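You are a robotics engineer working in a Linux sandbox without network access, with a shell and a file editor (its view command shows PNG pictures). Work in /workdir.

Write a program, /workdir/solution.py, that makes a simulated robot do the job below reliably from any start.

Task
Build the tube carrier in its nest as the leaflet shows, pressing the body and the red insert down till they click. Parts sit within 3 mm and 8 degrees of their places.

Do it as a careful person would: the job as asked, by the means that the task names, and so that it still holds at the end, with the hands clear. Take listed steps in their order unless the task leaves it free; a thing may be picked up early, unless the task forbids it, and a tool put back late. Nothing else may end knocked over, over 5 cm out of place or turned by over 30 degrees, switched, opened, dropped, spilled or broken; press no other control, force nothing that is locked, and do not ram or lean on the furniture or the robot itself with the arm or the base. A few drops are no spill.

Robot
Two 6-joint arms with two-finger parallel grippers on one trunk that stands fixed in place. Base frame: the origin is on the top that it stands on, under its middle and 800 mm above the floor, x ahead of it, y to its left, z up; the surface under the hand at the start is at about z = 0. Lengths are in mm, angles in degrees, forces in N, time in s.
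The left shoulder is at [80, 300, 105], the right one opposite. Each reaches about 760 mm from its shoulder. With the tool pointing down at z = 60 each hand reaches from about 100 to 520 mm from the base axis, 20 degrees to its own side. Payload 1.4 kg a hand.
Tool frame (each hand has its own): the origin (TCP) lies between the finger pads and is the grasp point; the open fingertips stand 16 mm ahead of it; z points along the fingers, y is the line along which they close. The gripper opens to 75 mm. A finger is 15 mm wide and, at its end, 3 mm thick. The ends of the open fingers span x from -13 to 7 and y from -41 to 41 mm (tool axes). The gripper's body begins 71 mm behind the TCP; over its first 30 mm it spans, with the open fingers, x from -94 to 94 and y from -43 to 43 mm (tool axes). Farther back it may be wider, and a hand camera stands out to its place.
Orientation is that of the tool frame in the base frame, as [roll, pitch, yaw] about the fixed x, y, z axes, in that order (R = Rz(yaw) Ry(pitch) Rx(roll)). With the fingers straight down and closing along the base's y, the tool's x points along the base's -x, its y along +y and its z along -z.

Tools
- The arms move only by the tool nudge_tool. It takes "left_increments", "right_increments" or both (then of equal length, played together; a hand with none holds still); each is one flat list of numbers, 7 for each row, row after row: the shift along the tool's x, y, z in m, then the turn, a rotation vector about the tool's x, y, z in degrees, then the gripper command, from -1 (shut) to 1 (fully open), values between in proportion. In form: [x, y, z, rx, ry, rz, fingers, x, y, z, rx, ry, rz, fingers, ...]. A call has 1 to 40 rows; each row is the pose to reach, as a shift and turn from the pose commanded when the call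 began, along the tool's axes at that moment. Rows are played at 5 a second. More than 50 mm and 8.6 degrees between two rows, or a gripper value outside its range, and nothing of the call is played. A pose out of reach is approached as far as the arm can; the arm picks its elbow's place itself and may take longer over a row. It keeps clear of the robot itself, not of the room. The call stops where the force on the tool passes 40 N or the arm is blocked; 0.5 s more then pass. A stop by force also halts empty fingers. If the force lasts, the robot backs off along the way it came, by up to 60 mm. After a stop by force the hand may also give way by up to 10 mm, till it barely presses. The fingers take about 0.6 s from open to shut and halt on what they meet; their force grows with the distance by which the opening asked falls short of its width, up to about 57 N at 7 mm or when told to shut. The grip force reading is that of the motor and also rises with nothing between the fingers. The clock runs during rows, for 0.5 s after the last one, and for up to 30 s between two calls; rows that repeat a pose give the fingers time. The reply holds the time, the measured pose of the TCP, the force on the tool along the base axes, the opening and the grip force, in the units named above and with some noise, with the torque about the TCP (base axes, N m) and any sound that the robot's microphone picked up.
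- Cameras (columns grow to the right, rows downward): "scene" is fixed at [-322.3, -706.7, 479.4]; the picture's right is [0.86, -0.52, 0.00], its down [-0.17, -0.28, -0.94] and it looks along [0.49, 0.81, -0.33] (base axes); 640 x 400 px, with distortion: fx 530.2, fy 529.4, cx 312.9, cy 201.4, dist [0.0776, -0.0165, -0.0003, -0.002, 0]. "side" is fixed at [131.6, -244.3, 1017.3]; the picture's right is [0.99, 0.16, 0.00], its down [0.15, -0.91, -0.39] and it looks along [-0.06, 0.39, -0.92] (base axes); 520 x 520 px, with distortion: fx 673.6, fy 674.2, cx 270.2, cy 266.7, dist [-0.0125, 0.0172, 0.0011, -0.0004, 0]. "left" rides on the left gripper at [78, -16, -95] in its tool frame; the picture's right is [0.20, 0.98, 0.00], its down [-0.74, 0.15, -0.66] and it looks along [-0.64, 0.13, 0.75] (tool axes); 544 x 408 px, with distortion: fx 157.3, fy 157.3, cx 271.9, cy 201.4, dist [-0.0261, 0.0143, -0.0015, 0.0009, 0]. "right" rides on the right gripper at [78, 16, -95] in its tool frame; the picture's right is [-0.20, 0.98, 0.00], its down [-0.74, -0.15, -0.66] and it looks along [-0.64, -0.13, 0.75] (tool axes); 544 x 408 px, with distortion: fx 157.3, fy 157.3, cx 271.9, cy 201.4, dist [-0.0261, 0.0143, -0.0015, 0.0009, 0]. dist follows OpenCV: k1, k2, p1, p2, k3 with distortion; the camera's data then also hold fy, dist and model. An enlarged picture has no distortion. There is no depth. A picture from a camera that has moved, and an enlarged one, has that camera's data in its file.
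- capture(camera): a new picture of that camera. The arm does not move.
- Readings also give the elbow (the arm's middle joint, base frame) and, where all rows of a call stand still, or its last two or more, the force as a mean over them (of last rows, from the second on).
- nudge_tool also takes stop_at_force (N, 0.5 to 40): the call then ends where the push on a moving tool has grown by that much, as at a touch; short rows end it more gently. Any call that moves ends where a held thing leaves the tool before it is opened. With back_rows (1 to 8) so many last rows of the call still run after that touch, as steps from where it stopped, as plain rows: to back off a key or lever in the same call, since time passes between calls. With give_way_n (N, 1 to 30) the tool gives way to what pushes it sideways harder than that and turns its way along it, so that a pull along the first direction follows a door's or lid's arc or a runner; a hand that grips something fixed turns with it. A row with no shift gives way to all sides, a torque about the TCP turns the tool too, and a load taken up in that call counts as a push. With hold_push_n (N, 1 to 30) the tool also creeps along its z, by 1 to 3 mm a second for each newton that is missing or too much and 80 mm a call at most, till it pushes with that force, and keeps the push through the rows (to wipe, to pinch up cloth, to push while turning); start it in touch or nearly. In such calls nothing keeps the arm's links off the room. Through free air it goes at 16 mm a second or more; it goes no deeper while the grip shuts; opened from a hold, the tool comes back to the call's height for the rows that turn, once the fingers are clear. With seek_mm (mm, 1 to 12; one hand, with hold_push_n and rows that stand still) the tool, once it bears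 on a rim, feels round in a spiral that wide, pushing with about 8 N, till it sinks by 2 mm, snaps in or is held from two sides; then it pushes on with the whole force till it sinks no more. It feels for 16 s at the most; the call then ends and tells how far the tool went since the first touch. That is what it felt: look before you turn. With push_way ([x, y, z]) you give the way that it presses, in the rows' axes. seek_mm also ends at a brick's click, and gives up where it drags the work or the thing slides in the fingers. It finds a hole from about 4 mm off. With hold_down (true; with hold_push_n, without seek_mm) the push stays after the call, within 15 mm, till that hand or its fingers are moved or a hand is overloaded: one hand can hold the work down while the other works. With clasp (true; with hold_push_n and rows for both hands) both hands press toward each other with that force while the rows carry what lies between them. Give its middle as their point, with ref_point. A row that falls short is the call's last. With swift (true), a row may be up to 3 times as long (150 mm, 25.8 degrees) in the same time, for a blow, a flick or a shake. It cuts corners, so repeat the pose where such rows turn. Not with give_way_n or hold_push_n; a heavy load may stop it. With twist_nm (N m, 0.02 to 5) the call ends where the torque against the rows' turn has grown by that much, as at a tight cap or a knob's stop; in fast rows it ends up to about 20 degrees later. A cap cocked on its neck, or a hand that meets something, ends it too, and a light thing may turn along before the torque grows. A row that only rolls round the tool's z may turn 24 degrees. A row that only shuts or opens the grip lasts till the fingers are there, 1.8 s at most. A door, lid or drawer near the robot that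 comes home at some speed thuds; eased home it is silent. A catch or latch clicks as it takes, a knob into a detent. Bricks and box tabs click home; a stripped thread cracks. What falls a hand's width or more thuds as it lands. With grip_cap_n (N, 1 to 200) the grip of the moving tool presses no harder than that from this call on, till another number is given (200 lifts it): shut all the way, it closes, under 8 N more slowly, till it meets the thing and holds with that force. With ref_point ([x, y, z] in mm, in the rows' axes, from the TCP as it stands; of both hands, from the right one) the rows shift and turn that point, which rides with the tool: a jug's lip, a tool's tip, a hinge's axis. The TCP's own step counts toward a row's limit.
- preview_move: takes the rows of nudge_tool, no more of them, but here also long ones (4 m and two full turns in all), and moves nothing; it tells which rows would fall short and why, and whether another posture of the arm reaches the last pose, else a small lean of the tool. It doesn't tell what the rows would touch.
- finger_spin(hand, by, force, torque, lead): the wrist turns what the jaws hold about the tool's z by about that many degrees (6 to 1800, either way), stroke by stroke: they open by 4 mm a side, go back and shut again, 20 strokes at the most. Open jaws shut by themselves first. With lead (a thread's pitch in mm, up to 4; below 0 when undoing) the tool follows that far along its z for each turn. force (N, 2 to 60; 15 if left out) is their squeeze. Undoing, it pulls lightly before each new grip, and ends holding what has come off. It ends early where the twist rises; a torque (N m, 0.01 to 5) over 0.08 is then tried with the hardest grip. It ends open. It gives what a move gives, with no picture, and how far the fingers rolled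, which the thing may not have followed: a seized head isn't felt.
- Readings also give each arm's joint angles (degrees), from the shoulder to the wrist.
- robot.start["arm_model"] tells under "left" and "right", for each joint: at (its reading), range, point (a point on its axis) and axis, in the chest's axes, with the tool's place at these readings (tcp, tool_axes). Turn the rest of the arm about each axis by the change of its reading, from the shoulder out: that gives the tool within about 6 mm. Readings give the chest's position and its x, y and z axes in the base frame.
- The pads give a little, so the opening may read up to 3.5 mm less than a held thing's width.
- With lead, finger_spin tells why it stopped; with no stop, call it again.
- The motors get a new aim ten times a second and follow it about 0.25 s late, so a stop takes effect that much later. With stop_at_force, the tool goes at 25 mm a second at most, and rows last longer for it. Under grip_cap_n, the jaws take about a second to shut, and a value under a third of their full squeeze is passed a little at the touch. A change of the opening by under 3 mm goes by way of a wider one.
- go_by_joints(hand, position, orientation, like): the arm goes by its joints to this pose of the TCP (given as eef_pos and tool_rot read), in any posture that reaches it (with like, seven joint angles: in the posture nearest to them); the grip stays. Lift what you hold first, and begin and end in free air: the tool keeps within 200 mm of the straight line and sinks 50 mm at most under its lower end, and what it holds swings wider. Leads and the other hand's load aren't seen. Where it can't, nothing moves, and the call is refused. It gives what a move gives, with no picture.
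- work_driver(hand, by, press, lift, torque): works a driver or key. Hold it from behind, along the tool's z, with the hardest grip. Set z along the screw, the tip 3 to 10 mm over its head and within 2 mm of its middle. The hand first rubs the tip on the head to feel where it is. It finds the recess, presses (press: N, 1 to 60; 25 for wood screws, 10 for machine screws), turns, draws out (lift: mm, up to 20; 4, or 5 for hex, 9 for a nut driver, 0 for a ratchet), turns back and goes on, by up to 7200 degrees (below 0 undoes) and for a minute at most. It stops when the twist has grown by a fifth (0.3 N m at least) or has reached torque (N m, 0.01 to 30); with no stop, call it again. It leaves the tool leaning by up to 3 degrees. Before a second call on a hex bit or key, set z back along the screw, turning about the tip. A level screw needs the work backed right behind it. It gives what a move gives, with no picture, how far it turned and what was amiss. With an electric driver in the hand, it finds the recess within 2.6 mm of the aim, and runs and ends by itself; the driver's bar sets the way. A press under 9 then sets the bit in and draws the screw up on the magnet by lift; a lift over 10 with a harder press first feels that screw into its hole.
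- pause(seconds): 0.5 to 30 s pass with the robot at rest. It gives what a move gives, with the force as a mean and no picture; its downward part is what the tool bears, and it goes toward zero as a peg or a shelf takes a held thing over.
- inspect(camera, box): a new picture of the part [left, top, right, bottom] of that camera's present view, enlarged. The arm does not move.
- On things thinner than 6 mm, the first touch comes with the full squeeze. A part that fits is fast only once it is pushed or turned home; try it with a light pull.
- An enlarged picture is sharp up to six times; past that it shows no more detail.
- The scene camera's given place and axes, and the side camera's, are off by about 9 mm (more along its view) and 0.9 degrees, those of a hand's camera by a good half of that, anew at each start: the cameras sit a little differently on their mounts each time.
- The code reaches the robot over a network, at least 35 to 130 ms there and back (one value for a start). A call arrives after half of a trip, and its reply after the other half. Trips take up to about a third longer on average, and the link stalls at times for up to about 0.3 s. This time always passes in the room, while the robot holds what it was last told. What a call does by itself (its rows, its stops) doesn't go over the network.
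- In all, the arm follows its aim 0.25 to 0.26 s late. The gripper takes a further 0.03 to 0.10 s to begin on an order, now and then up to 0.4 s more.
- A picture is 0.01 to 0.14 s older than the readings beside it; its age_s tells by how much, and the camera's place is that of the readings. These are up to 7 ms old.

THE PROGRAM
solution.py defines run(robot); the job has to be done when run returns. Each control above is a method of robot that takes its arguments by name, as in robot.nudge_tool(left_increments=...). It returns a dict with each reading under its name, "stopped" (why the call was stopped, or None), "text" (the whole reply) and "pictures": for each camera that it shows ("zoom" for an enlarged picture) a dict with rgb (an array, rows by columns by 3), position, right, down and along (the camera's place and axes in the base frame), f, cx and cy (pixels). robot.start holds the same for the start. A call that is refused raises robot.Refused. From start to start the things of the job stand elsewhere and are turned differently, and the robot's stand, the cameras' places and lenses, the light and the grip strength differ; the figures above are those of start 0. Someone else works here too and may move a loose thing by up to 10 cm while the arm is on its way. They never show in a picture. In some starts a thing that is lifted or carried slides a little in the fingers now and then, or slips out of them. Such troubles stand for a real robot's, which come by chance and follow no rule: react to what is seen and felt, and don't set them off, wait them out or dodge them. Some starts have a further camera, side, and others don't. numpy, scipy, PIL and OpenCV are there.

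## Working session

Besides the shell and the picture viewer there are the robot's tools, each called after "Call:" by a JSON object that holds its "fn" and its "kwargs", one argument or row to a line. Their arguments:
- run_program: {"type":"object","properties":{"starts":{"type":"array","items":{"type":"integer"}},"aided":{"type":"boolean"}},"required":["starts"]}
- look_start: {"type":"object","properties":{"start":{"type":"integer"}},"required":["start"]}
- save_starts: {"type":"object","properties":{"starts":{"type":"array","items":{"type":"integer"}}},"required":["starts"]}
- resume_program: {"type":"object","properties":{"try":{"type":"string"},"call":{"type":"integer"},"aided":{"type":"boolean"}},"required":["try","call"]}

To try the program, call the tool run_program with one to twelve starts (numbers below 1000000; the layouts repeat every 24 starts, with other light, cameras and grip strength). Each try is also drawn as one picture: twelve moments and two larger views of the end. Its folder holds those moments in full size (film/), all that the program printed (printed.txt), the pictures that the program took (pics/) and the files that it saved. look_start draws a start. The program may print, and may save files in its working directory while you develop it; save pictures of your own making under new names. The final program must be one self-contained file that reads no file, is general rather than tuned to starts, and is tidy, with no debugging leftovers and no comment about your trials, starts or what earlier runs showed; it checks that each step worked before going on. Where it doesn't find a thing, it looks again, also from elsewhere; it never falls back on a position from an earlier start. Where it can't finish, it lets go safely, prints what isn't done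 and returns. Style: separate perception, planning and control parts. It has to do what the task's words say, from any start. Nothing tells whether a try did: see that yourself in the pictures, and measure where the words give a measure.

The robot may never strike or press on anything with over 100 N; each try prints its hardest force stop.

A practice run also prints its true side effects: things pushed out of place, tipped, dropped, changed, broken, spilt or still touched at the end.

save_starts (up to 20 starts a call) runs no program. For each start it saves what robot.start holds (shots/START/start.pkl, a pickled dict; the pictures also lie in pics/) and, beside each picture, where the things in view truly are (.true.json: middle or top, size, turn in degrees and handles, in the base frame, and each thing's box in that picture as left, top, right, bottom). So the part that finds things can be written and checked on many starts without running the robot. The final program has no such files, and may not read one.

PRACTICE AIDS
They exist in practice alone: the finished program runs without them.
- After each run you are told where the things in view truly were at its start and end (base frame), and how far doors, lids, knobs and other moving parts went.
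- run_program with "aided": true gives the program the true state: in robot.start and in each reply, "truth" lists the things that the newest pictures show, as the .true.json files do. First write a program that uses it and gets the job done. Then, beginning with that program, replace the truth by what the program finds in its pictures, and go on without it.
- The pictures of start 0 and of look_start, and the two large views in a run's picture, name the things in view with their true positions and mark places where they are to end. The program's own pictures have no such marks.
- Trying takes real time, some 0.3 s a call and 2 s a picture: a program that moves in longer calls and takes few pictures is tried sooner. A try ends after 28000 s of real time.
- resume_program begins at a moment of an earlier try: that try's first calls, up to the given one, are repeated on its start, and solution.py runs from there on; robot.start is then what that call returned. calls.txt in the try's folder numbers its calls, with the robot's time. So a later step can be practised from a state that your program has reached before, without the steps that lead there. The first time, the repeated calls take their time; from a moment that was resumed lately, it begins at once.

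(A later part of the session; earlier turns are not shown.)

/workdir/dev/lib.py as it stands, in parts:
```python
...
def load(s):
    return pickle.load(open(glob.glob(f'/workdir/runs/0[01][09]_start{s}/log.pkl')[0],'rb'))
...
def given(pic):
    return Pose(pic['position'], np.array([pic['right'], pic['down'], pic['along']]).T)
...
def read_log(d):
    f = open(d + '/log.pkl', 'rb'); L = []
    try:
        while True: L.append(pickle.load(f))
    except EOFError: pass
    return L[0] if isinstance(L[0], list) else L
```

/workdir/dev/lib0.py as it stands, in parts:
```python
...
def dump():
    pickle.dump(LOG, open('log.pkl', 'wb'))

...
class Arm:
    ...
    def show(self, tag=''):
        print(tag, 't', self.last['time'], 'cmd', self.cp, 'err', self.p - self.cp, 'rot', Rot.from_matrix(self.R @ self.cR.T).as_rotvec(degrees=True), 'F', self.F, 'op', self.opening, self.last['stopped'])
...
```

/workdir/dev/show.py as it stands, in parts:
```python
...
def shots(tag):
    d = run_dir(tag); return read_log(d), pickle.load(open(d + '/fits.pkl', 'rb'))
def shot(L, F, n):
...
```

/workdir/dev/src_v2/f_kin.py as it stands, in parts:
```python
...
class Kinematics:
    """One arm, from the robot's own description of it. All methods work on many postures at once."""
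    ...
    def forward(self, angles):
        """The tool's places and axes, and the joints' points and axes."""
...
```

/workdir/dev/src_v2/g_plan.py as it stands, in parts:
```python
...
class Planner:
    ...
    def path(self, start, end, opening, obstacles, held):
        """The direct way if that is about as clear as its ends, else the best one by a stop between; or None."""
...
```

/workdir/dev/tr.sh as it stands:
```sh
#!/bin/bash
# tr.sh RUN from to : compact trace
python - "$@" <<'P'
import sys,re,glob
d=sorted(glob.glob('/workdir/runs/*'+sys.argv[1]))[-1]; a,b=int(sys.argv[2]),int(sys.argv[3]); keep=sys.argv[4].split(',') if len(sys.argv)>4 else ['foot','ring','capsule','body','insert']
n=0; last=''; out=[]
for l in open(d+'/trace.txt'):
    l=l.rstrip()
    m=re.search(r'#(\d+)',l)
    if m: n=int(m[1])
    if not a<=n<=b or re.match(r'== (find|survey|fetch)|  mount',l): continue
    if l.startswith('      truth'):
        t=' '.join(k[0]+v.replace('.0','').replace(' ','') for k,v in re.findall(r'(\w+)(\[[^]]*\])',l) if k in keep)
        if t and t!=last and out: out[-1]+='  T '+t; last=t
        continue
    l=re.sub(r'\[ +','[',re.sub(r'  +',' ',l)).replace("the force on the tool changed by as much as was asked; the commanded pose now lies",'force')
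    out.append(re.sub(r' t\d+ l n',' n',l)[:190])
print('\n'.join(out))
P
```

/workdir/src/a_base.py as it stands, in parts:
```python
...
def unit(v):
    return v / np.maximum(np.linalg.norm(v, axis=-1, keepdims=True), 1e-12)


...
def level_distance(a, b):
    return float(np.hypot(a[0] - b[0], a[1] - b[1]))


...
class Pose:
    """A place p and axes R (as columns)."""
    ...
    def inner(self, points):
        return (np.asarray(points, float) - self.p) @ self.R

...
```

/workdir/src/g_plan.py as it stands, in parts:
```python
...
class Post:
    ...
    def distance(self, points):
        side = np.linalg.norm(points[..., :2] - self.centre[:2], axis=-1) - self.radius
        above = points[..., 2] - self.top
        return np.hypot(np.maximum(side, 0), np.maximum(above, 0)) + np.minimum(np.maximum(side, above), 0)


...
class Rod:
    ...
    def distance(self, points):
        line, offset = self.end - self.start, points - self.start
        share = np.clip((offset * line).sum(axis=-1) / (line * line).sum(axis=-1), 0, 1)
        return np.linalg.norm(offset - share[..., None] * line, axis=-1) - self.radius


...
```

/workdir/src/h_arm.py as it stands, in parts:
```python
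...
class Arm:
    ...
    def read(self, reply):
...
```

View /workdir/runs/029_start1/film/05_162s.png

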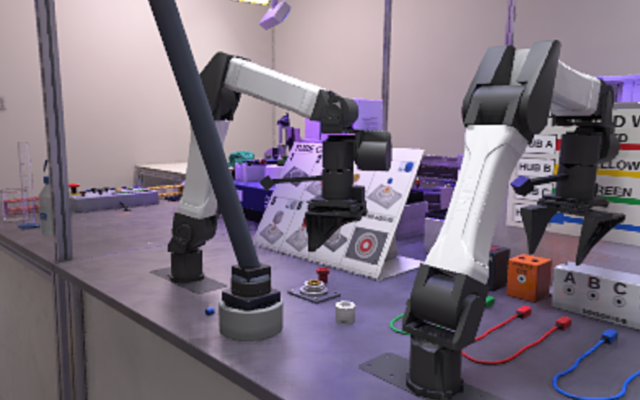

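Call:
{"fn": "resume_program", "kwargs": {
  "try": "029_start1",
  "call": 158
}}

```text
start 1: the program ran to its end; ended at 187 s after 5 calls; force stops 0; side effects: none; picture: runs/030_start1/film.png
truly, at the start (base frame, mm): ribbed carrier foot middle [164.0, 141.0, 9.0], turned 147.0 degrees; brass ballast ring middle [288.0, 163.0, 6.0], turned -180.0 degrees; blue chip capsule middle [14.0, 114.0, 6.0], turned -116.0 degrees; numbered carrier body middle [132.0, -79.0, 15.0], turned 66.0 degrees; red funnel insert middle [250.0, 94.0, 14.0], turned 72.0 degrees; red plug middle [377.0, -327.0, 7.0], turned -90.0 degrees; red plug middle [377.0, -263.0, 7.0], turned -90.0 degrees; blue plug middle [377.0, -393.0, 7.0], turned -90.0 degrees; carrier leaflet middle [431.0, 237.0, 133.0], turned -89.0 degrees; green plug middle [377.0, -197.0, 7.0], turned -90.0 degrees; red lead middle [250.0, -295.0, 3.0]; green plug middle [377.0, -133.0, 7.0], turned -90.0 degrees; green lead middle [250.0, -165.0, 3.0]
truly, at the end (base frame, mm): ribbed carrier foot middle [182.0, 50.0, 15.0], turned 67.0 degrees; brass ballast ring middle [182.0, 50.0, 21.0], turned 119.0 degrees; blue chip capsule middle [-30.0, -84.0, 6.0], turned -122.0 degrees; numbered carrier body middle [132.0, -79.0, 15.0], turned 66.0 degrees; red funnel insert middle [250.0, 94.0, 14.0], turned 72.0 degrees; red plug middle [377.0, -327.0, 7.0], turned -90.0 degrees; red plug middle [377.0, -263.0, 7.0], turned -90.0 degrees; blue plug middle [377.0, -393.0, 7.0], turned -90.0 degrees; green plug middle [377.0, -197.0, 7.0], turned -90.0 degrees; red lead middle [250.0, -295.0, 3.0]; green plug middle [377.0, -133.0, 7.0], turned -90.0 degrees; green lead middle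 [250.0, -165.0, 3.0]; carrier leaflet middle [431.0, 237.0, 133.0], turned -89.0 degrees
time: 186.8
left_eef_pos: [53.5, 107.5, 124.2]
left_tool_rot: [177.6, 1.7, 41.8]
left_wrist_force: [0.7, -0.6, 0.3]
left_moment: [-0.05, 0.0, 0.01]
left_opening: 27.8
left_grip_force: 0.0
left_joint angles: [100.7, -12.9, 0.0, 116.0, 74.1, 90.8, -37.5]
left_elbow: [68.4, 338.5, 361.1]
right_eef_pos: [397.3, -297.5, 118.2]
right_tool_rot: [179.6, -2.1, -179.0]
right_wrist_force: [1.1, 0.0, -0.3]
right_moment: [-0.03, 0.04, 0.0]
right_opening: 75.1
right_grip_force: 0.1
right_joint angles: [0.3, 26.6, 0.0, 73.6, 81.9, 89.6, -0.7]
right_elbow: [197.0, -297.6, 343.6]
left joints allow a turn about
```

```bash
cd /workdir; ls runs/030_start1/pics; python - <<'P'
import cv2,glob,numpy as np
fs=sorted(glob.glob('/workdir/runs/030_start1/pics/*.png'))[-5:]
print(fs)
ims=[cv2.imread(f) for f in fs]
ims=[cv2.resize(im,(int(im.shape[1]*420/im.shape[0]),420)) for im in ims]
W=max(sum(i.shape[1] for i in ims[:2]),sum(i.shape[1] for i in ims[2:]))
rows=[np.hstack(ims[:2]),np.hstack(ims[2:])]
rows=[np.pad(r,((0,0),(0,W-r.shape[1]),(0,0))) for r in rows]
cv2.imwrite('/workdir/dev/a.png',np.vstack(rows))
P
```

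```text
186_scene.json
186_scene.png
187_side.json
187_side.png
188_right.json
188_right.png
189_left.json
189_left.png
190_zoom.json
190_zoom.png
['/workdir/runs/030_start1/pics/186_scene.png', '/workdir/runs/030_start1/pics/187_side.png', '/workdir/runs/030_start1/pics/188_right.png', '/workdir/runs/030_start1/pics/189_left.png', '/workdir/runs/030_start1/pics/190_zoom.png']
```

View /workdir/dev/a.png

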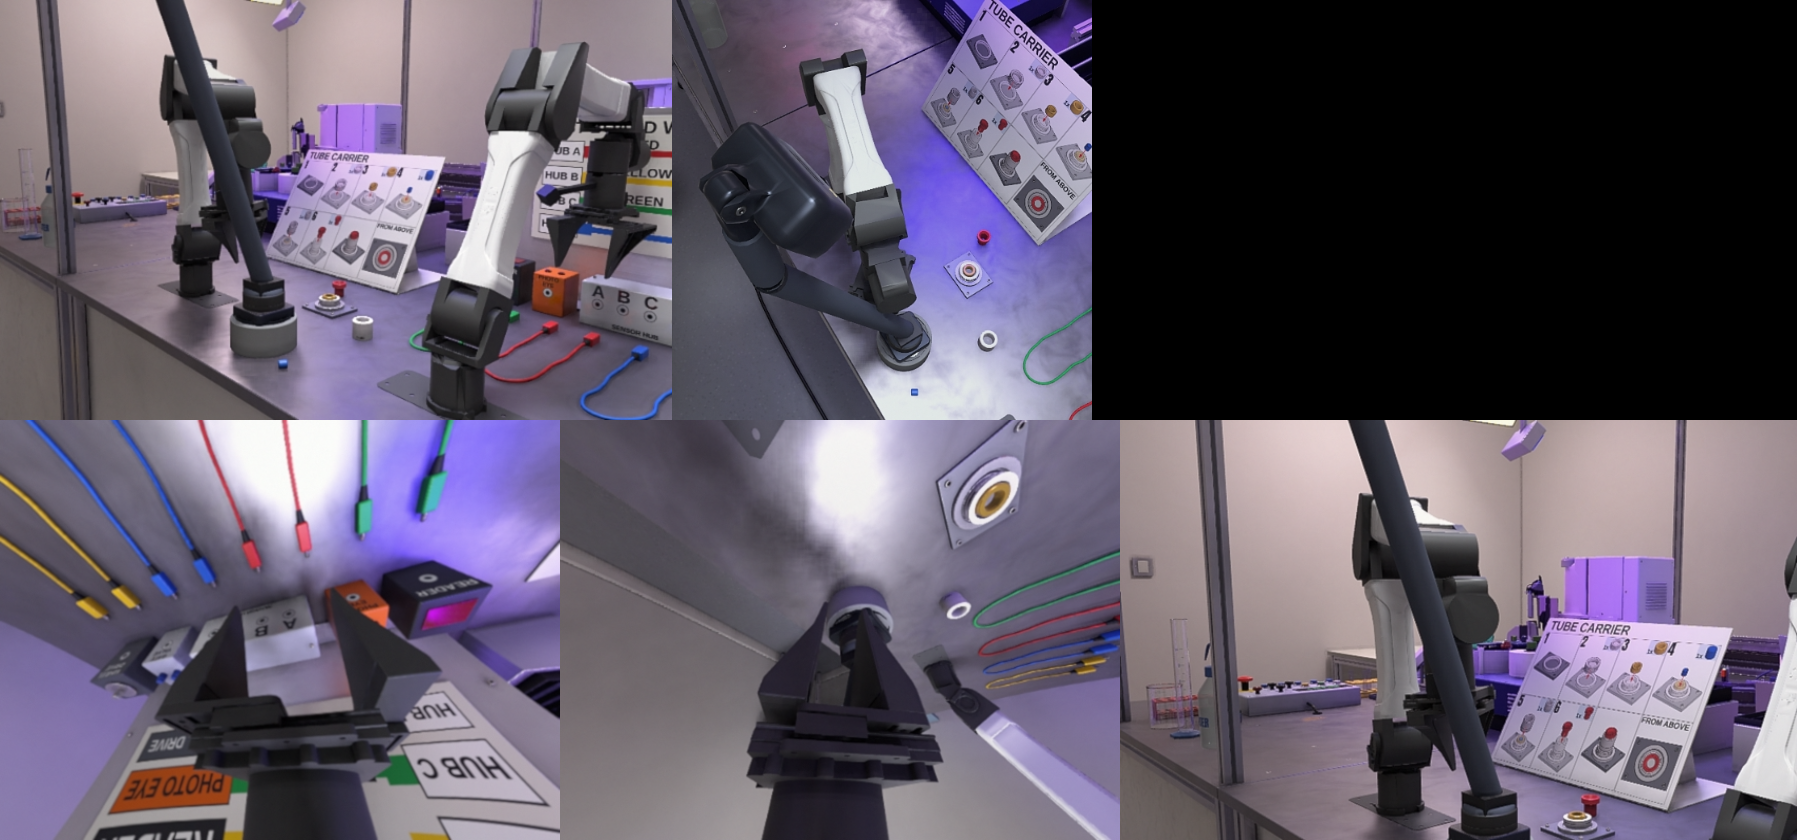

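```bash
cd /workdir; cat > dev/an36.py <<'P'
exec(open('/workdir/dev/lib.py').read())
import os
out=[]
for d in sorted(glob.glob('/workdir/runs/0[12]*_start*')):
    if not os.path.exists(d+'/log.pkl'): continue
    try: L=read_log(d)
    except Exception as e: continue
    st=L[0][2]
    if 'arm_model' not in st: continue
    kin=Kinematics(st['arm_model']['left'],Pose(st['chest position'],np.transpose(st['chest axes'])))
    prev=None
    for n,(c,k,r) in enumerate(L):
        if 'left_joint angles' not in r: continue
        q=np.array(r['left_joint angles'])[kin.joints]
        tcp,R,pts,ax=kin.forward(q[None])
        hit=int('robot' in str(r.get('stopped')) or 'leant' in r['text'])
        out.append((d[-11:],n,hit,q,tcp[0],pts[0],R[0], str(r.get('stopped'))[:100]))
    del L
pickle.dump(out,open('/workdir/dev/wrist.pkl','wb'))
print(len(out))
for o in out:
    if o[2]: print(o[0],o[1],o[4],o[5][3],o[5][4],o[7])
P
time python dev/an36.py; cat runs/030_start1/pics/187_side.json
```

```text
9424
/029_start1 158 [ 51.54 108.59 123.69] [ 20.52  91.84 365.42] [ 12.46  49.19 293.62] stopped in row 13 (left hand): the arm was blocked (forearm on the robot's body); the commanded pose
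/029_start1 159 [ 51.91 108.95 123.77] [ 20.52  91.84 365.42] [ 12.48  49.31 293.55] None
/029_start1 161 [  6.56 125.2  108.08] [ 59.57 127.62 345.77] [ 59.5   86.87 272.43] None
{"position": [-171.9, -219.4, 1010.2], "right": [0.8527, -0.5224, 0.0], "down": [-0.4625, -0.7549, -0.4649], "along": [0.2429, 0.3964, -0.8853], "f": 681.2, "cx": 270.2, "cy": 266.7, "fy": 681.8, "dist": [-0.0125, 0.0172, 0.0011, -0.0004, 0], "model": "radial", "age_s": 0.027}
real	0m24.606s
user	0m8.082s
sys	0m5.569s
```

```bash
cd /workdir; cat > dev/an37.py <<'P'
exec(open('/workdir/dev/lib.py').read())
import json
W=pickle.load(open('/workdir/dev/wrist.pkl','rb'))
rod=Rod(np.array([0,0,100.]),np.array([-190,0,550.]),0)
rows=[(rod.distance(o[5][3]),rod.distance(o[5][4]),o) for o in W]
seen=set()
for a,b,o in sorted(rows,key=lambda r:r[0])[:400]:
    key=(o[0],tuple((o[5][3]/25).round()))
    if key in seen: continue
    seen.add(key)
    if a<135: print(o[0],o[1],'J3 %.0f J4 %.0f'%(a,b),o[5][3].round(),o[5][4].round(),o[2])
j=json.load(open('/workdir/runs/030_start1/pics/187_side.json'))
im=cv2.imread('/workdir/runs/030_start1/pics/187_side.png')
cam=given(j)
k=2
im=cv2.resize(im,None,fx=k,fy=k,interpolation=cv2.INTER_CUBIC)
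im=(255*(im/255)**.6).astype('uint8')
def pr(p):
    l=cam.inner(p); return tuple(int(v) for v in k*(l[:2]/l[2]*j['f']+(j['cx'],j['cy'])))
for z in range(100,701,50):
    p=(-0.422*(z-100),0,z); cv2.circle(im,pr(p),3,(0,255,255),-1); cv2.putText(im,str(z),pr(p),0,.5,(0,255,255),1)
o=[o for o in W if o[2]][0]
for p in o[5][2:]: cv2.circle(im,pr(p),4,(0,0,255),-1)
cv2.imwrite('/workdir/dev/a.png',im)
P
python dev/an37.py
```

```text
025_start13 114 J3 122 J4 87 [-46. 117. 291.] [-64.  86. 215.] 0
025_start13 115 J3 126 J4 84 [-47. 115. 340.] [-65.  84. 265.] 0
025_start13 120 J3 127 J4 80 [-35. 111. 343.] [-51.  78. 267.] 0
025_start37 120 J3 128 J4 92 [-45. 123. 292.] [-64.  91. 217.] 0
025_start37 122 J3 132 J4 95 [-42. 128. 283.] [-62.  94. 209.] 0
025_start37 116 J3 134 J4 91 [-44. 123. 343.] [-63.  90. 268.] 0
```

View /workdir/dev/a.png

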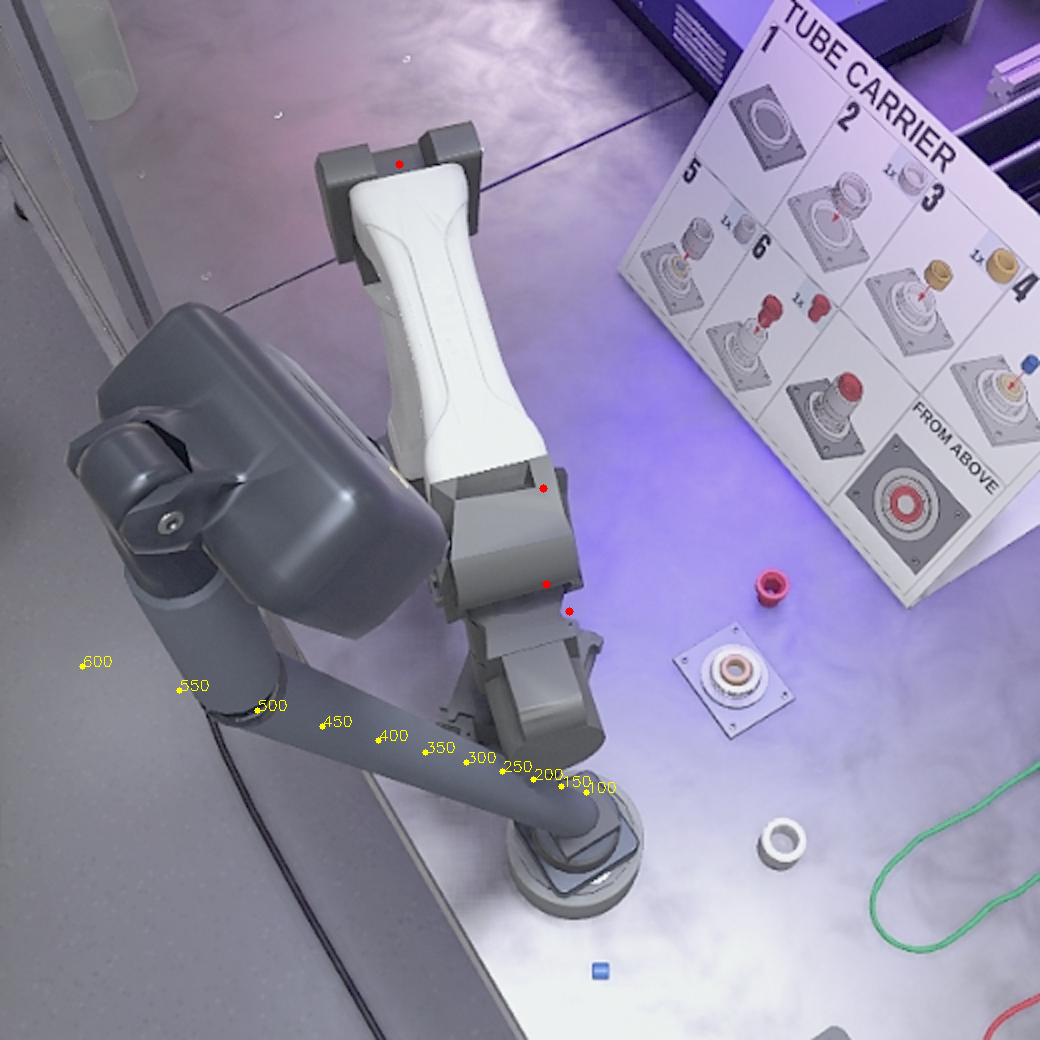

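```bash
cd /workdir; cat > dev/an38.py <<'P'
exec(open('/workdir/dev/lib.py').read())
W=pickle.load(open('/workdir/dev/wrist.pkl','rb'))
rows=[]
for o in W:
    J3,J4,J5=o[5][3],o[5][4],o[5][5]
    ax=unit(J4-J5); 
    out=unit((J4-np.array([60,300,0]))*(1,1,0))
    rows.append((np.hypot(*J4[:2]),o))
seen=set()
for a,o in sorted(rows,key=lambda r:r[0])[:900]:
    key=(tuple((o[5][4]/15).round()))
    if key in seen: continue
    seen.add(key)
    if a<105: print(o[0],o[1],'r %.0f'%(a),o[5][3].round(),o[5][4].round(),o[4].round(),o[3].round(),o[2])
P
python dev/an38.py
```

```text
/029_start1 158 r 51 [ 21.  92. 365.] [ 12.  49. 294.] [ 52. 109. 124.] [101. -13. 116.  74.  90. -37.] 1
028_start22 111 r 70 [ 37. 101. 349.] [ 32.  62. 275.] [ 25. 145. 109.] [ 97. -16. 122.  74.  88.  14.] 0
028_start22 117 r 74 [ 41. 103. 296.] [ 38.  64. 221.] [ 29. 148.  56.] [ 95. -14. 133.  62.  88.  12.] 0
/029_start1 134 r 75 [ 61.  78. 282.] [ 61.  44. 205.] [ 29. 130.  46.] [ 90.  -8. 131.  61.  89.  40.] 0
028_start22 122 r 75 [ 40. 105. 279.] [ 37.  66. 204.] [ 29. 150.  39.] [ 96. -14. 137.  57.  88.  12.] 0
027_start22 161 r 75 [ 38. 107. 295.] [ 34.  67. 222.] [ 26. 150.  56.] [ 96. -15. 134.  61.  88.  14.] 0
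/029_start1 136 r 75 [ 61.  78. 341.] [ 61.  44. 264.] [ 29. 130. 104.] [ 90. -11. 120.  75.  89.  39.] 0
/029_start1 133 r 75 [ 60.  79. 263.] [ 60.  45. 187.] [ 29. 131.  27.] [ 90.  -6. 134.  56.  89.  40.] 0
/029_start1 129 r 76 [ 61.  78. 266.] [ 62.  44. 190.] [ 30. 128.  29.] [ 90.  -6. 134.  56.  89.  39.] 0
027_start22 169 r 76 [ 42. 105. 279.] [ 38.  66. 205.] [ 30. 148.  39.] [ 95. -14. 137.  57.  88.  12.] 0
027_start22 163 r 76 [ 38. 107. 294.] [ 34.  68. 220.] [ 27. 151.  54.] [ 96. -15. 134.  61.  88.  14.] 0
028_start22 129 r 76 [ 41. 105. 267.] [ 37.  66. 193.] [ 29. 150.  27.] [ 96. -13. 139.  54.  88.  12.] 0
028_start22 115 r 76 [ 38. 107. 344.] [ 34.  69. 270.] [ 26. 154. 105.] [ 96. -17. 124.  74.  88.  13.] 0
027_start22 155 r 76 [ 44. 103. 344.] [ 41.  65. 269.] [ 27. 149. 105.] [ 95. -16. 123.  74.  88.  22.] 0
028_start22 127 r 77 [ 42. 106. 276.] [ 38.  67. 202.] [ 30. 151.  36.] [ 95. -14. 137.  57.  88.  12.] 0
027_start22 166 r 77 [ 40. 107. 278.] [ 36.  68. 204.] [ 29. 152.  39.] [ 96. -14. 137.  57.  88.  13.] 0
027_start22 173 r 77 [ 41. 107. 269.] [ 37.  68. 195.] [ 29. 151.  29.] [ 96. -13. 139.  54.  88.  12.] 0
027_start37 85 r 85 [ 61.  87. 257.] [ 61.  60. 177.] [ 53. 170.  28.] [ 90.  -7. 137.  60.  90.   8.] 0
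027_start37 93 r 86 [ 59.  87. 335.] [ 59.  62. 255.] [ 52. 173. 106.] [ 90. -13. 123.  80.  90.   9.] 0
027_start37 91 r 86 [ 60.  87. 276.] [ 60.  62. 196.] [ 53. 173.  47.] [ 90.  -9. 134.  66.  90.   9.] 0
/029_start0 159 r 86 [ 44. 115. 345.] [ 41.  75. 271.] [ 36. 159. 105.] [ 95. -19. 125.  74.  90.  14.] 0
/017_start6 13 r 86 [ 76.  73. 367.] [ 79.  34. 293.] [ 73. 117. 127.] [ 86. -10. 113.  77.  90.   1.] 0
010_start19 12 r 86 [ 79.  64. 369.] [ 83.  24. 295.] [ 76. 107. 129.] [ 85.  -8. 111.  77.  90.   0.] 0
/029_start0 156 r 86 [ 44. 116. 276.] [ 41.  76. 202.] [ 36. 159.  36.] [ 95. -16. 139.  57.  90.  14.] 0
/029_start0 157 r 86 [ 44. 116. 294.] [ 41.  76. 220.] [ 36. 159.  54.] [ 95. -18. 136.  62.  90.  14.] 0
/017_start1 130 r 87 [ 65.  92. 289.] [ 66.  56. 212.] [ 31. 134.  50.] [ 89. -11. 132.  62.  90.  48.] 0
010_start22 12 r 87 [ 81.  61. 370.] [ 84.  21. 296.] [ 77. 104. 130.] [ 85.  -7. 110.  77.  90.   0.] 0
027_start19 710 r 87 [ 77.  73. 365.] [ 80.  34. 291.] [ 73. 117. 125.] [ 86. -10. 114.  76.  90.   1.] 0
/017_start1 133 r 88 [ 66.  92. 342.] [ 68.  57. 266.] [ 32. 134. 104.] [ 88. -14. 122.  75.  90.  48.] 0
/017_start1 14 r 89 [ 80.  70. 365.] [ 83.  31. 291.] [ 77. 115. 125.] [ 85.  -9. 113.  76.  90.   0.] 0
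/017_start1 128 r 90 [ 67.  95. 290.] [ 68.  59. 214.] [ 33. 135.  51.] [ 88. -12. 133.  62.  90.  48.] 0
/029_start0 144 r 90 [ 45. 120. 310.] [ 41.  80. 237.] [ 36. 161.  70.] [ 95. -19. 133.  66.  90.  14.] 0
025_start13 122 r 92 [-33. 111. 343.] [-50.  77. 268.] [ 17. 128. 105.] [116. -13. 121.  74.  92. -47.] 0
/017_start1 122 r 94 [ 63. 109. 347.] [ 63.  69. 273.] [ 29. 136. 106.] [ 89. -18. 124.  74.  90.  49.] 0
019_start13 344 r 95 [ 72.  82. 330.] [ 74.  60. 249.] [ 53. 176. 106.] [ 87. -11. 123.  81.  89.  14.] 0
025_start13 105 r 101 [-38. 118. 346.] [-55.  85. 271.] [  8. 139. 107.] [118. -14. 121.  74.  91. -39.] 0
```

```bash
cd /workdir; grep -n "SABOT\|!!\|recognise" runs/029_start3/trace.txt | cut -c1-200 | head -50; grep -n "truth" runs/029_start3/trace.txt | tail -3; cat runs/029_start3/printed.txt | tail
```

```text
1:SABOTAGE plan {'foot': 6, 'capsule': 7}
155:#74 SABOTAGE drop foot at [112.2 -17.5  52.4]
158:#75 !! put_in: the foot is not in the fingers
182:  #82 recognise near [112.4 -16.6  21.1] -> foot p[121.6  -9.1  16.6] lean[3.  5.4] sup 0.90 axis [0.5 0.9 9.9] mid [122.1  -8.3  25. ] ev 78
189:  #86 recognise near [122.1  -8.3  25. ] -> foot p[122.6 -10.8  19.4] lean[2.1 5.5] sup 0.75 axis [0.4 1.  9.9] mid [122.9 -10.   27.9] ev 51
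304:  #138 recognise near [161.6 124.4   6. ] -> ring p[159.1 122.3   4.5] lean[2.3 5.9] sup 0.78 axis [0.4 1.  9.9] mid [159.3 122.9  10.5] ev 26
405:  #183 recognise near [172.  -56.2  15.6] -> capsule p[176.4 -54.3   4.4] lean[2.7 4.9] sup 0.79 axis [ 0.5  0.8 10. ] mid [176.7 -53.8  10.3] ev 6
478:#217 SABOTAGE drop capsule at [110.7 -12.8  61.5]
481:#218 !! put_in: the capsule is not in the fingers
503:  #224 recognise near [110.7 -19.2  37. ] -> capsule p[116.8 -31.3  16.4] lean[53.2 21.2] sup 0.00 axis [ 9.3  3.7 -0.3] mid [122.4 -29.1  16.2] ev -0
505:  #225 recognise near [121.  -32.    4.7] -> capsule p[121.  -32.   -1.3] lean[0. 0.] sup 0.00 axis [ 0.  0. 10.] mid [121.  -32.    4.7] ev -0
518:  #232 recognise near [123.  -74.    4.7] -> capsule p[123.  -74.   -1.3] lean[0. 0.] sup 0.00 axis [ 0.  0. 10.] mid [123.  -74.    4.7] ev -0
529:  #238 recognise near [116.  -62.    4.7] -> capsule p[116.  -62.   -1.3] lean[0. 0.] sup 0.00 axis [ 0.  0. 10.] mid [116.  -62.    4.7] ev -0
536:  #242 recognise near [110.7 -19.2  37. ] -> capsule p[118.5 -30.4  14.4] lean[-40.6  40.4] sup 0.00 axis [-7.1  7.1  0. ] mid [114.2 -26.1  14.4] ev -0
538:  #243 recognise near [113.  -36.    4.7] -> capsule p[113.  -36.   -1.3] lean[0. 0.] sup 0.00 axis [ 0.  0. 10.] mid [113.  -36.    4.7] ev -0
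545:  #247 recognise near [101.  -40.    4.7] -> capsule p[101.  -40.   -1.3] lean[0. 0.] sup 0.00 axis [ 0.  0. 10.] mid [101.  -40.    4.7] ev -0
556:  #253 recognise near [127.  -65.    4.7] -> capsule p[127.  -65.   -1.3] lean[0. 0.] sup 0.00 axis [ 0.  0. 10.] mid [127.  -65.    4.7] ev -0
563:  #257 recognise near [110.7 -19.2  37. ] -> capsule p[107.3 -33.7  11.4] lean[55.3 14.8] sup 0.00 axis [9.7 2.6 0. ] mid [113.1 -32.1  11.4] ev -0
565:  #258 recognise near [118.  -28.    4.7] -> capsule p[118.  -28.   -1.3] lean[0. 0.] sup 0.00 axis [ 0.  0. 10.] mid [118.  -28.    4.7] ev -0
569:#260 !! find: cannot find the capsule
591:  #266 recognise near [109.3 -20.9  34.9] -> capsule p[104.2 -34.2   4.6] lean[0. 0.] sup 0.00 axis [ 0.  0. 10.] mid [104.2 -34.2  10.6] ev -0
593:  #267 recognise near [104.  -37.    4.7] -> capsule p[104.  -37.   -1.3] lean[0. 0.] sup 0.00 axis [ 0.  0. 10.] mid [104.  -37.    4.7] ev -0
606:  #274 recognise near [122.  -73.    4.7] -> capsule p[122.  -73.   -1.3] lean[0. 0.] sup 0.00 axis [ 0.  0. 10.] mid [122.  -73.    4.7] ev -0
617:  #280 recognise near [114.  -62.    4.7] -> capsule p[114.  -62.   -1.3] lean[0. 0.] sup 0.00 axis [ 0.  0. 10.] mid [114.  -62.    4.7] ev -0
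624:  #284 recognise near [109.3 -20.9  34.9] -> capsule p[113.8 -37.1   8.3] lean[-18.9   0. ] sup 0.00 axis [-3.3  0.   9.4] mid [111.8 -37.1  14. ] ev -0
626:  #285 recognise near [114.  -36.    4.7] -> capsule p[114.  -36.   -1.3] lean[0. 0.] sup 0.00 axis [ 0.  0. 10.] mid [114.  -36.    4.7] ev -0
633:  #289 recognise near [100.  -40.    4.7] -> capsule p[100.  -40.   -1.3] lean[0. 0.] sup 0.00 axis [ 0.  0. 10.] mid [100.  -40.    4.7] ev -0
644:  #295 recognise near [127.  -65.    4.7] -> capsule p[127.  -65.   -1.3] lean[0. 0.] sup 0.00 axis [ 0.  0. 10.] mid [127.  -65.    4.7] ev -0
651:  #299 recognise near [109.3 -20.9  34.9] -> capsule p[117.9 -24.7   3.3] lean[ 13.4 -13.4] sup 0.00 axis [ 2.3 -2.3  9.4] mid [119.3 -26.1   9. ] ev -0
653:  #300 recognise near [118.  -28.    4.7] -> capsule p[118.  -28.   -1.3] lean[0. 0.] sup 0.00 axis [ 0.  0. 10.] mid [118.  -28.    4.7] ev -0
657:#302 !! find: cannot find the capsule
677:  #307 recognise near [111.6 -22.8  41.2] -> capsule p[118.1 -20.1  21.9] lean[28.6 49.6] sup 0.00 axis [5.  8.7 0. ] mid [121.1 -14.9  21.9] ev -0
679:  #308 recognise near [125.  -16.    4.7] -> capsule p[125.  -16.   -1.3] lean[0. 0.] sup 0.00 axis [ 0.  0. 10.] mid [125.  -16.    4.7] ev -0
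692:  #315 recognise near [123.  -72.    4.7] -> capsule p[123.  -72.   -1.3] lean[0. 0.] sup 0.00 axis [ 0.  0. 10.] mid [123.  -72.    4.7] ev -0
703:  #321 recognise near [115.  -62.    4.7] -> capsule p[115.  -62.   -1.3] lean[0. 0.] sup 0.00 axis [ 0.  0. 10.] mid [115.  -62.    4.7] ev -0
710:  #325 recognise near [111.6 -22.8  41.2] -> capsule p[112.9 -43.9  14. ] lean[-8.  56.7] sup 0.00 axis [-1.4  9.9  0.3] mid [112.1 -38.   14.2] ev -0
712:  #326 recognise near [113.  -36.    4.7] -> capsule p[113.  -36.   -1.3] lean[0. 0.] sup 0.00 axis [ 0.  0. 10.] mid [113.  -36.    4.7] ev -0
719:  #330 recognise near [100.  -40.    4.7] -> capsule p[100.  -40.   -1.3] lean[0. 0.] sup 0.00 axis [ 0.  0. 10.] mid [100.  -40.    4.7] ev -0
728:  #335 recognise near [127.  -63.    4.7] -> capsule p[127.  -63.   -1.3] lean[0. 0.] sup 0.00 axis [ 0.  0. 10.] mid [127.  -63.    4.7] ev -0
735:  #339 recognise near [111.6 -22.8  41.2] -> capsule p[110.4 -28.2   9.8] lean[49.6 28.6] sup 0.00 axis [ 8.7  5.  -0. ] mid [115.6 -25.2   9.8] ev -0
737:  #340 recognise near [118.  -28.    4.7] -> capsule p[118.  -28.   -1.3] lean[0. 0.] sup 0.00 axis [ 0.  0. 10.] mid [118.  -28.    4.7] ev -0
741:#342 !! find: cannot find the capsule
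761:  #347 recognise near [109.4 -21.1  34.8] -> capsule p[116.8 -13.2  53.5] lean[-47.2  31.9] sup 0.51 axis [-8.2  5.6 -1. ] mid [111.8  -9.9  52.9] ev 1
763:  #348 recognise near [104.  -36.    4.7] -> capsule p[104.  -36.   -1.3] lean[0. 0.] sup 0.00 axis [ 0.  0. 10.] mid [104.  -36.    4.7] ev -0
776:  #355 recognise near [123.  -74.    4.7] -> capsule p[123.  -74.   -1.3] lean[0. 0.] sup 0.00 axis [ 0.  0. 10.] mid [123.  -74.    4.7] ev -0
787:  #361 recognise near [114.  -61.    4.7] -> capsule p[114.  -61.   -1.3] lean[0. 0.] sup 0.00 axis [ 0.  0. 10.] mid [114.  -61.    4.7] ev -0
794:  #365 recognise near [109.4 -21.1  34.8] -> capsule p[113.2 -27.5   8.3] lean[18.9  0. ] sup 0.00 axis [3.3 0.  9.4] mid [115.2 -27.5  14. ] ev -0
796:  #366 recognise near [113.  -35.    4.7] -> capsule p[113.  -35.   -1.3] lean[0. 0.] sup 0.00 axis [ 0.  0. 10.] mid [113.  -35.    4.7] ev -0
803:  #370 recognise near [100.  -40.    4.7] -> capsule p[100.  -40.   -1.3] lean[0. 0.] sup 0.00 axis [ 0.  0. 10.] mid [100.  -40.    4.7] ev -0
812:  #375 recognise near [128.  -65.    4.7] -> capsule p[128.  -65.   -1.3] lean[0. 0.] sup 0.00 axis [ 0.  0. 10.] mid [128.  -65.    4.7] ev -0
1090:      truth foot[133.0, 0.0, 15.0] ring[133.0, -1.0, 21.0] capsule[133.0, -1.0, 29.0] body[119.0, 175.0, 15.0] insert[158.0, -106.0, 14.0]
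1091:      truth foot[133.0, 0.0, 15.0] ring[133.0, -1.0, 21.0] capsule[133.0, -1.0, 29.0] body[119.0, 175.0, 15.0] insert[158.0, -106.0, 14.0]
1093:      truth foot[133.0, 0.0, 15.0] ring[133.0, -1.0, 21.0] capsule[133.0, -1.0, 29.0] body[119.0, 175.0, 15.0] insert[158.0, -106.0, 14.0]
#385 check_seat capsule False
#423 !! find: cannot find the capsule
#425 check_seat capsule False
#426 check_seat capsule False
#464 !! find: cannot find the capsule
#467 check_seat capsule False
#468 check_seat capsule False
#506 !! find: cannot find the capsule
#506 !! add: cannot find the capsule
END calls 509 pics 264 t 843 real 1821 cpu 515 mem 175
```

```bash
cd /workdir; dev/tr.sh 029_start3 215 226 capsule; python dev/show.py 029_start3 -221 -224 -242 -266 -307 347
```

```text
 #215 look nest p[109.6 -18.9 12.3] lean[2.6 5.3] sup 0.95 | foot [0.3 -0.5 -0. ] 0.91 | ring [0.5 -1. 9. ] 0.77 || held capsule p[-1.8 -0.1 24.7] lean[1.5 0.9] sup 0.75 at [-0.4 -2. 39.5] l
 #216 n1 d[-0. 1. 11.5] g0 -> p[111.8 -17.3 69.5] F[0. 0.8 0.3] op10.6  T c[132,-4,47]
 #217 n1 d[2.8 2. 4.6] g16 -> p[110.7 -12.8 61.5] F[0.5 -1.1 0.6] op15.8  T c[133,-1,29]
#217 SABOTAGE drop capsule at [110.7 -12.8 61.5]
 #218 n3 d[-0. 0. -0.] g0 -> p[110.4 -12.5 61.4] F[0.5 -0.5 -0.4] op0.0
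#218 !! put_in: the capsule is not in the fingers
== recover #218 t282
 #219 n2 d[0. 0. 0.] g23 -> p[110.7 -12.6 61.4] F[0.4 0.5 0.3] op23.2
 #220 n3 d[-0.8 -3.3 -43.5] g23 -> p[111.1 -12.9 102.6] F[-0.8 0.7 -0.8] op23.2
 #221 look nest p[109.1 -20.4 13.1] lean[2.8 5.1] sup 0.94 | foot [0.3 -0.5 -0. ] 0.90 | ring [0.6 -1. 9. ] 0.63 | capsule [0.9 -1.1 9. ] 0.18
#221 check_seat capsule False
 #222 look nest p[109.1 -20.3 13. ] lean[2.8 5. ] sup 0.93 | foot [0.3 -0.5 -0. ] 0.90 | ring [0.5 -1. 9. ] 0.63 | capsule [0.7 -1.4 9. ] 0.22
#222 check_seat capsule False
== pick capsule #222 t285
== get_over capsule #222 t285
 #224 recognise near [110.7 -19.2 37. ] -> capsule p[116.8 -31.3 16.4] lean[53.2 21.2] sup 0.00 axis [9.3 3.7 -0.3] mid [122.4 -29.1 16.2] ev -0
 #225 recognise near [121. -32. 4.7] -> capsule p[121. -32. -1.3] lean[0. 0.] sup 0.00 axis [0. 0. 10.] mid [121. -32. 4.7] ev -0
```

View /workdir/dev/a.png

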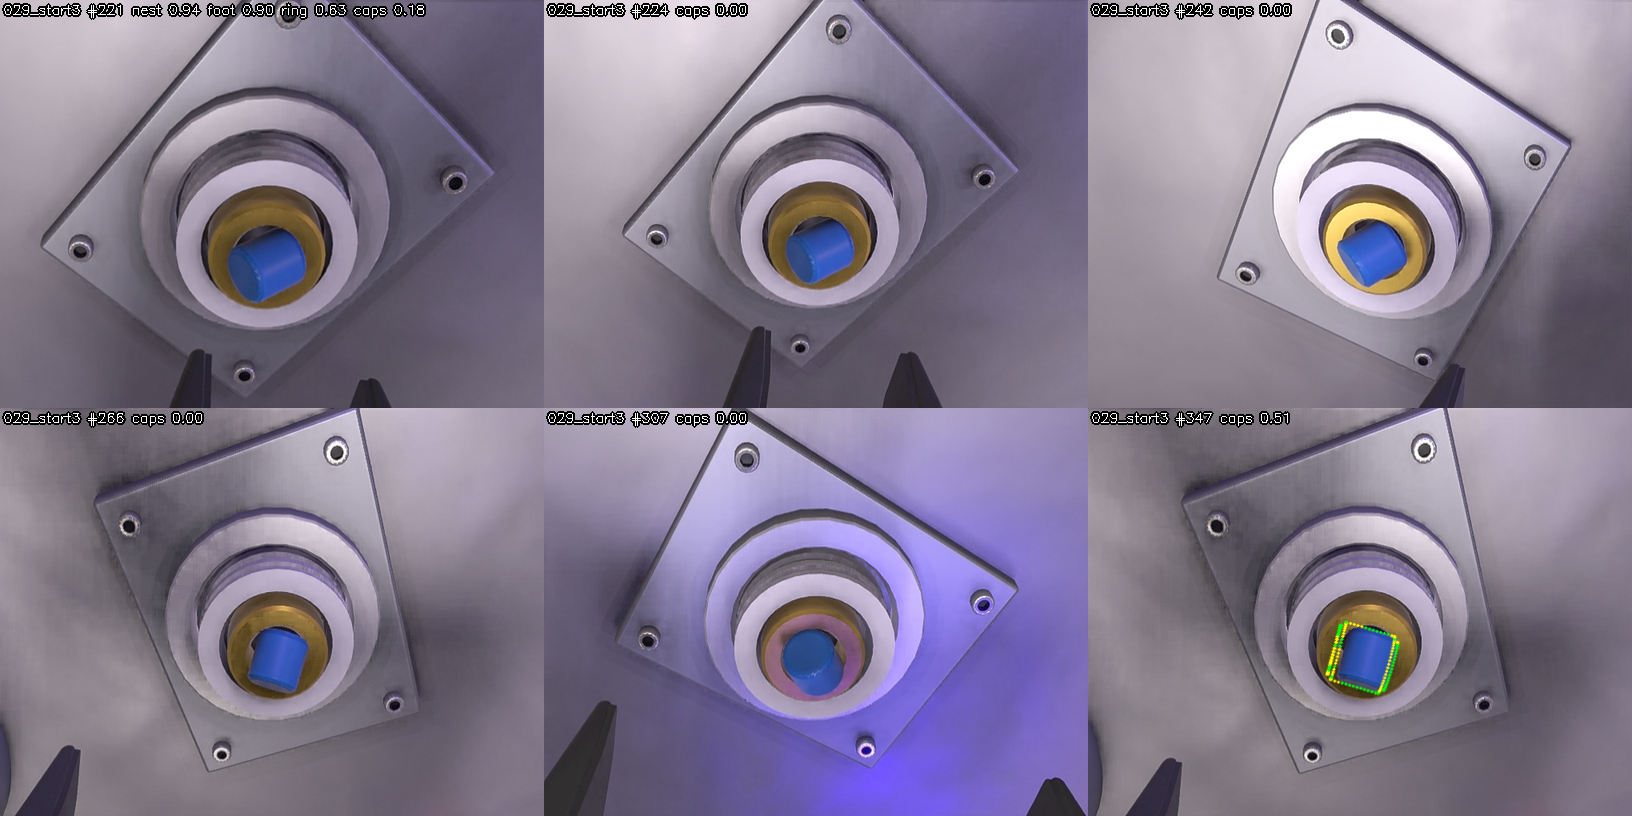

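```bash
cd /workdir; cat dev/replay.py; cat dev/ed.py; grep -l "recognise" dev/*.py; cat dev/bench2.py | head -60
```

```text
import sys, cProfile, pstats, pickle, os
os.environ['OMP_NUM_THREADS']='1'
exec(open('/workdir/dev/lib.py').read())
L=read_log(sys.argv[1])
class R:
    start=L[0][2]; i=0
    def __getattr__(s,n):
        def f(**k):
            R.i+=1
            if R.i>=len(L) or R.i>int(sys.argv[2]) or L[R.i][0]!=n: raise KeyboardInterrupt
            return L[R.i][2]
        return f
p=cProfile.Profile(); p.enable()
try: run(R())
except KeyboardInterrupt: pass
p.disable(); print('calls',R.i)
pstats.Stats(p).sort_stats('cumulative').print_stats('src',26)
def edit(path, *pairs):
    s = open(path).read()
    for a, b in pairs:
        if isinstance(a, tuple):
            i = s.index(a[0]); j = s.index(a[1], i) if a[1] else len(s); s = s[:i] + b + s[j:]
        else:
            assert s.count(a) == 1, (path, a, s.count(a)); s = s.replace(a, b)
    open(path, 'w').write(s)
dev/hooks.py
# re-fit stored single-part looks from perturbed starts, with and without tint: agreement with the stored fit
import os; os.environ['OMP_NUM_THREADS']='1'
exec(open('/workdir/dev/show.py').read())
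rng=np.random.default_rng(0); out={}
for tag in sys.argv[1:]:
  L,F=shots(tag)
  for n in sorted(F):
    if len(F[n][2])!=1 or F[n][2][0][0] not in ('ring','capsule','insert') or F[n][2][0][3]<.5: continue
    v,ss,os_=shot(L,F,n); s=ss[0]; g=replace(s,pose=s.pose.shifted(rng.normal(0,2.5,3)),slack=(5,5,5),lean_slack=.15*s.shape.radius)
    row=[s.support]
    for tint in (None,s.shape.tint):
        keep=s.shape.tint; s.shape.tint=tint; r=best_fit(v,[g],8,8,os_)[0]; s.shape.tint=keep
        row+=[r.support,np.linalg.norm(r.pose.p-s.pose.p)]
    out.setdefault(s.shape.name,[]).append(row)
for k,o in out.items(): o=np.array(o); print(k,len(o),'mean',o.mean(0),'off>1.5',(o[:,2]>1.5).sum(),(o[:,4]>1.5).sum(),'max',o[:,2].max().round(1),o[:,4].max().round(1))
```

```bash
cd /workdir; cat > dev/an39.py <<'P'
# collects recognise cases
exec(open('/workdir/dev/show.py').read())
import re,os
cases=[]
for d in sorted(glob.glob('/workdir/runs/02[3-9]_start*')):
    if not os.path.exists(d+'/fits.pkl'): continue
    tr=open(d+'/trace.txt').read()
    ms=re.findall(r'#(\d+) recognise near \[([^\]]*)\] -> (\w+) .*sup ([\d.]+).* ev (-?\d+)',tr)
    if not ms: continue
    L=read_log(d); F=pickle.load(open(d+'/fits.pkl','rb'))
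    truth={}; T={}
    for n,(c,k,r) in enumerate(L):
        for t in r.get('truth') or []: truth[t['name'].split()[-1]]=np.array(t['centre'])
        T[n]=dict(truth)
    for n,mid,name,sup,ev in ms:
        n=int(n); mid=np.array(mid.split(),float)
        if name not in T[n]: continue
        st=[m for m in F if m<n and F[m][2] and F[m][2][0][0]=='nest' and F[m][2][0][3]>.55]
        if not st: continue
        ss=F[max(st)][2]
        built=[s for s in ss if s[0]=='nest' or ORDER.index(s[0])<ORDER.index(name)]
        near=level_distance(built[0][1],mid)<60
        pics=L[n][2]['pictures']
        cases.append(dict(tag=d[14:],n=n,name=name,mid=mid,pic=pics['zoom'],cam=F[n][:2],fing=F[n][3],stack=built if near else [],truth=T[n][name],old=(float(sup),float(ev))))
    del L
pickle.dump(cases,open('/workdir/dev/recog.pkl','wb'))
import collections
print(collections.Counter((c['name'],bool(c['stack']),level_distance(c['truth'],c['mid'])<40) for c in cases))
P
python dev/an39.py; ls -la dev/recog.pkl
```

```text
Counter({('capsule', True, True): 92, ('insert', True, False): 67, ('insert', False, True): 62, ('capsule', True, False): 39, ('capsule', False, True): 32, ('insert', True, True): 21, ('body', False, True): 18, ('capsule', False, False): 12, ('ring', False, True): 11, ('foot', False, True): 6, ('foot', True, False): 6, ('foot', False, False): 5, ('foot', True, True): 3, ('body', True, True): 3, ('body', False, False): 2})
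-rw-r--r-- 1 agent agent 253970499 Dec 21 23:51 dev/recog.pkl
```

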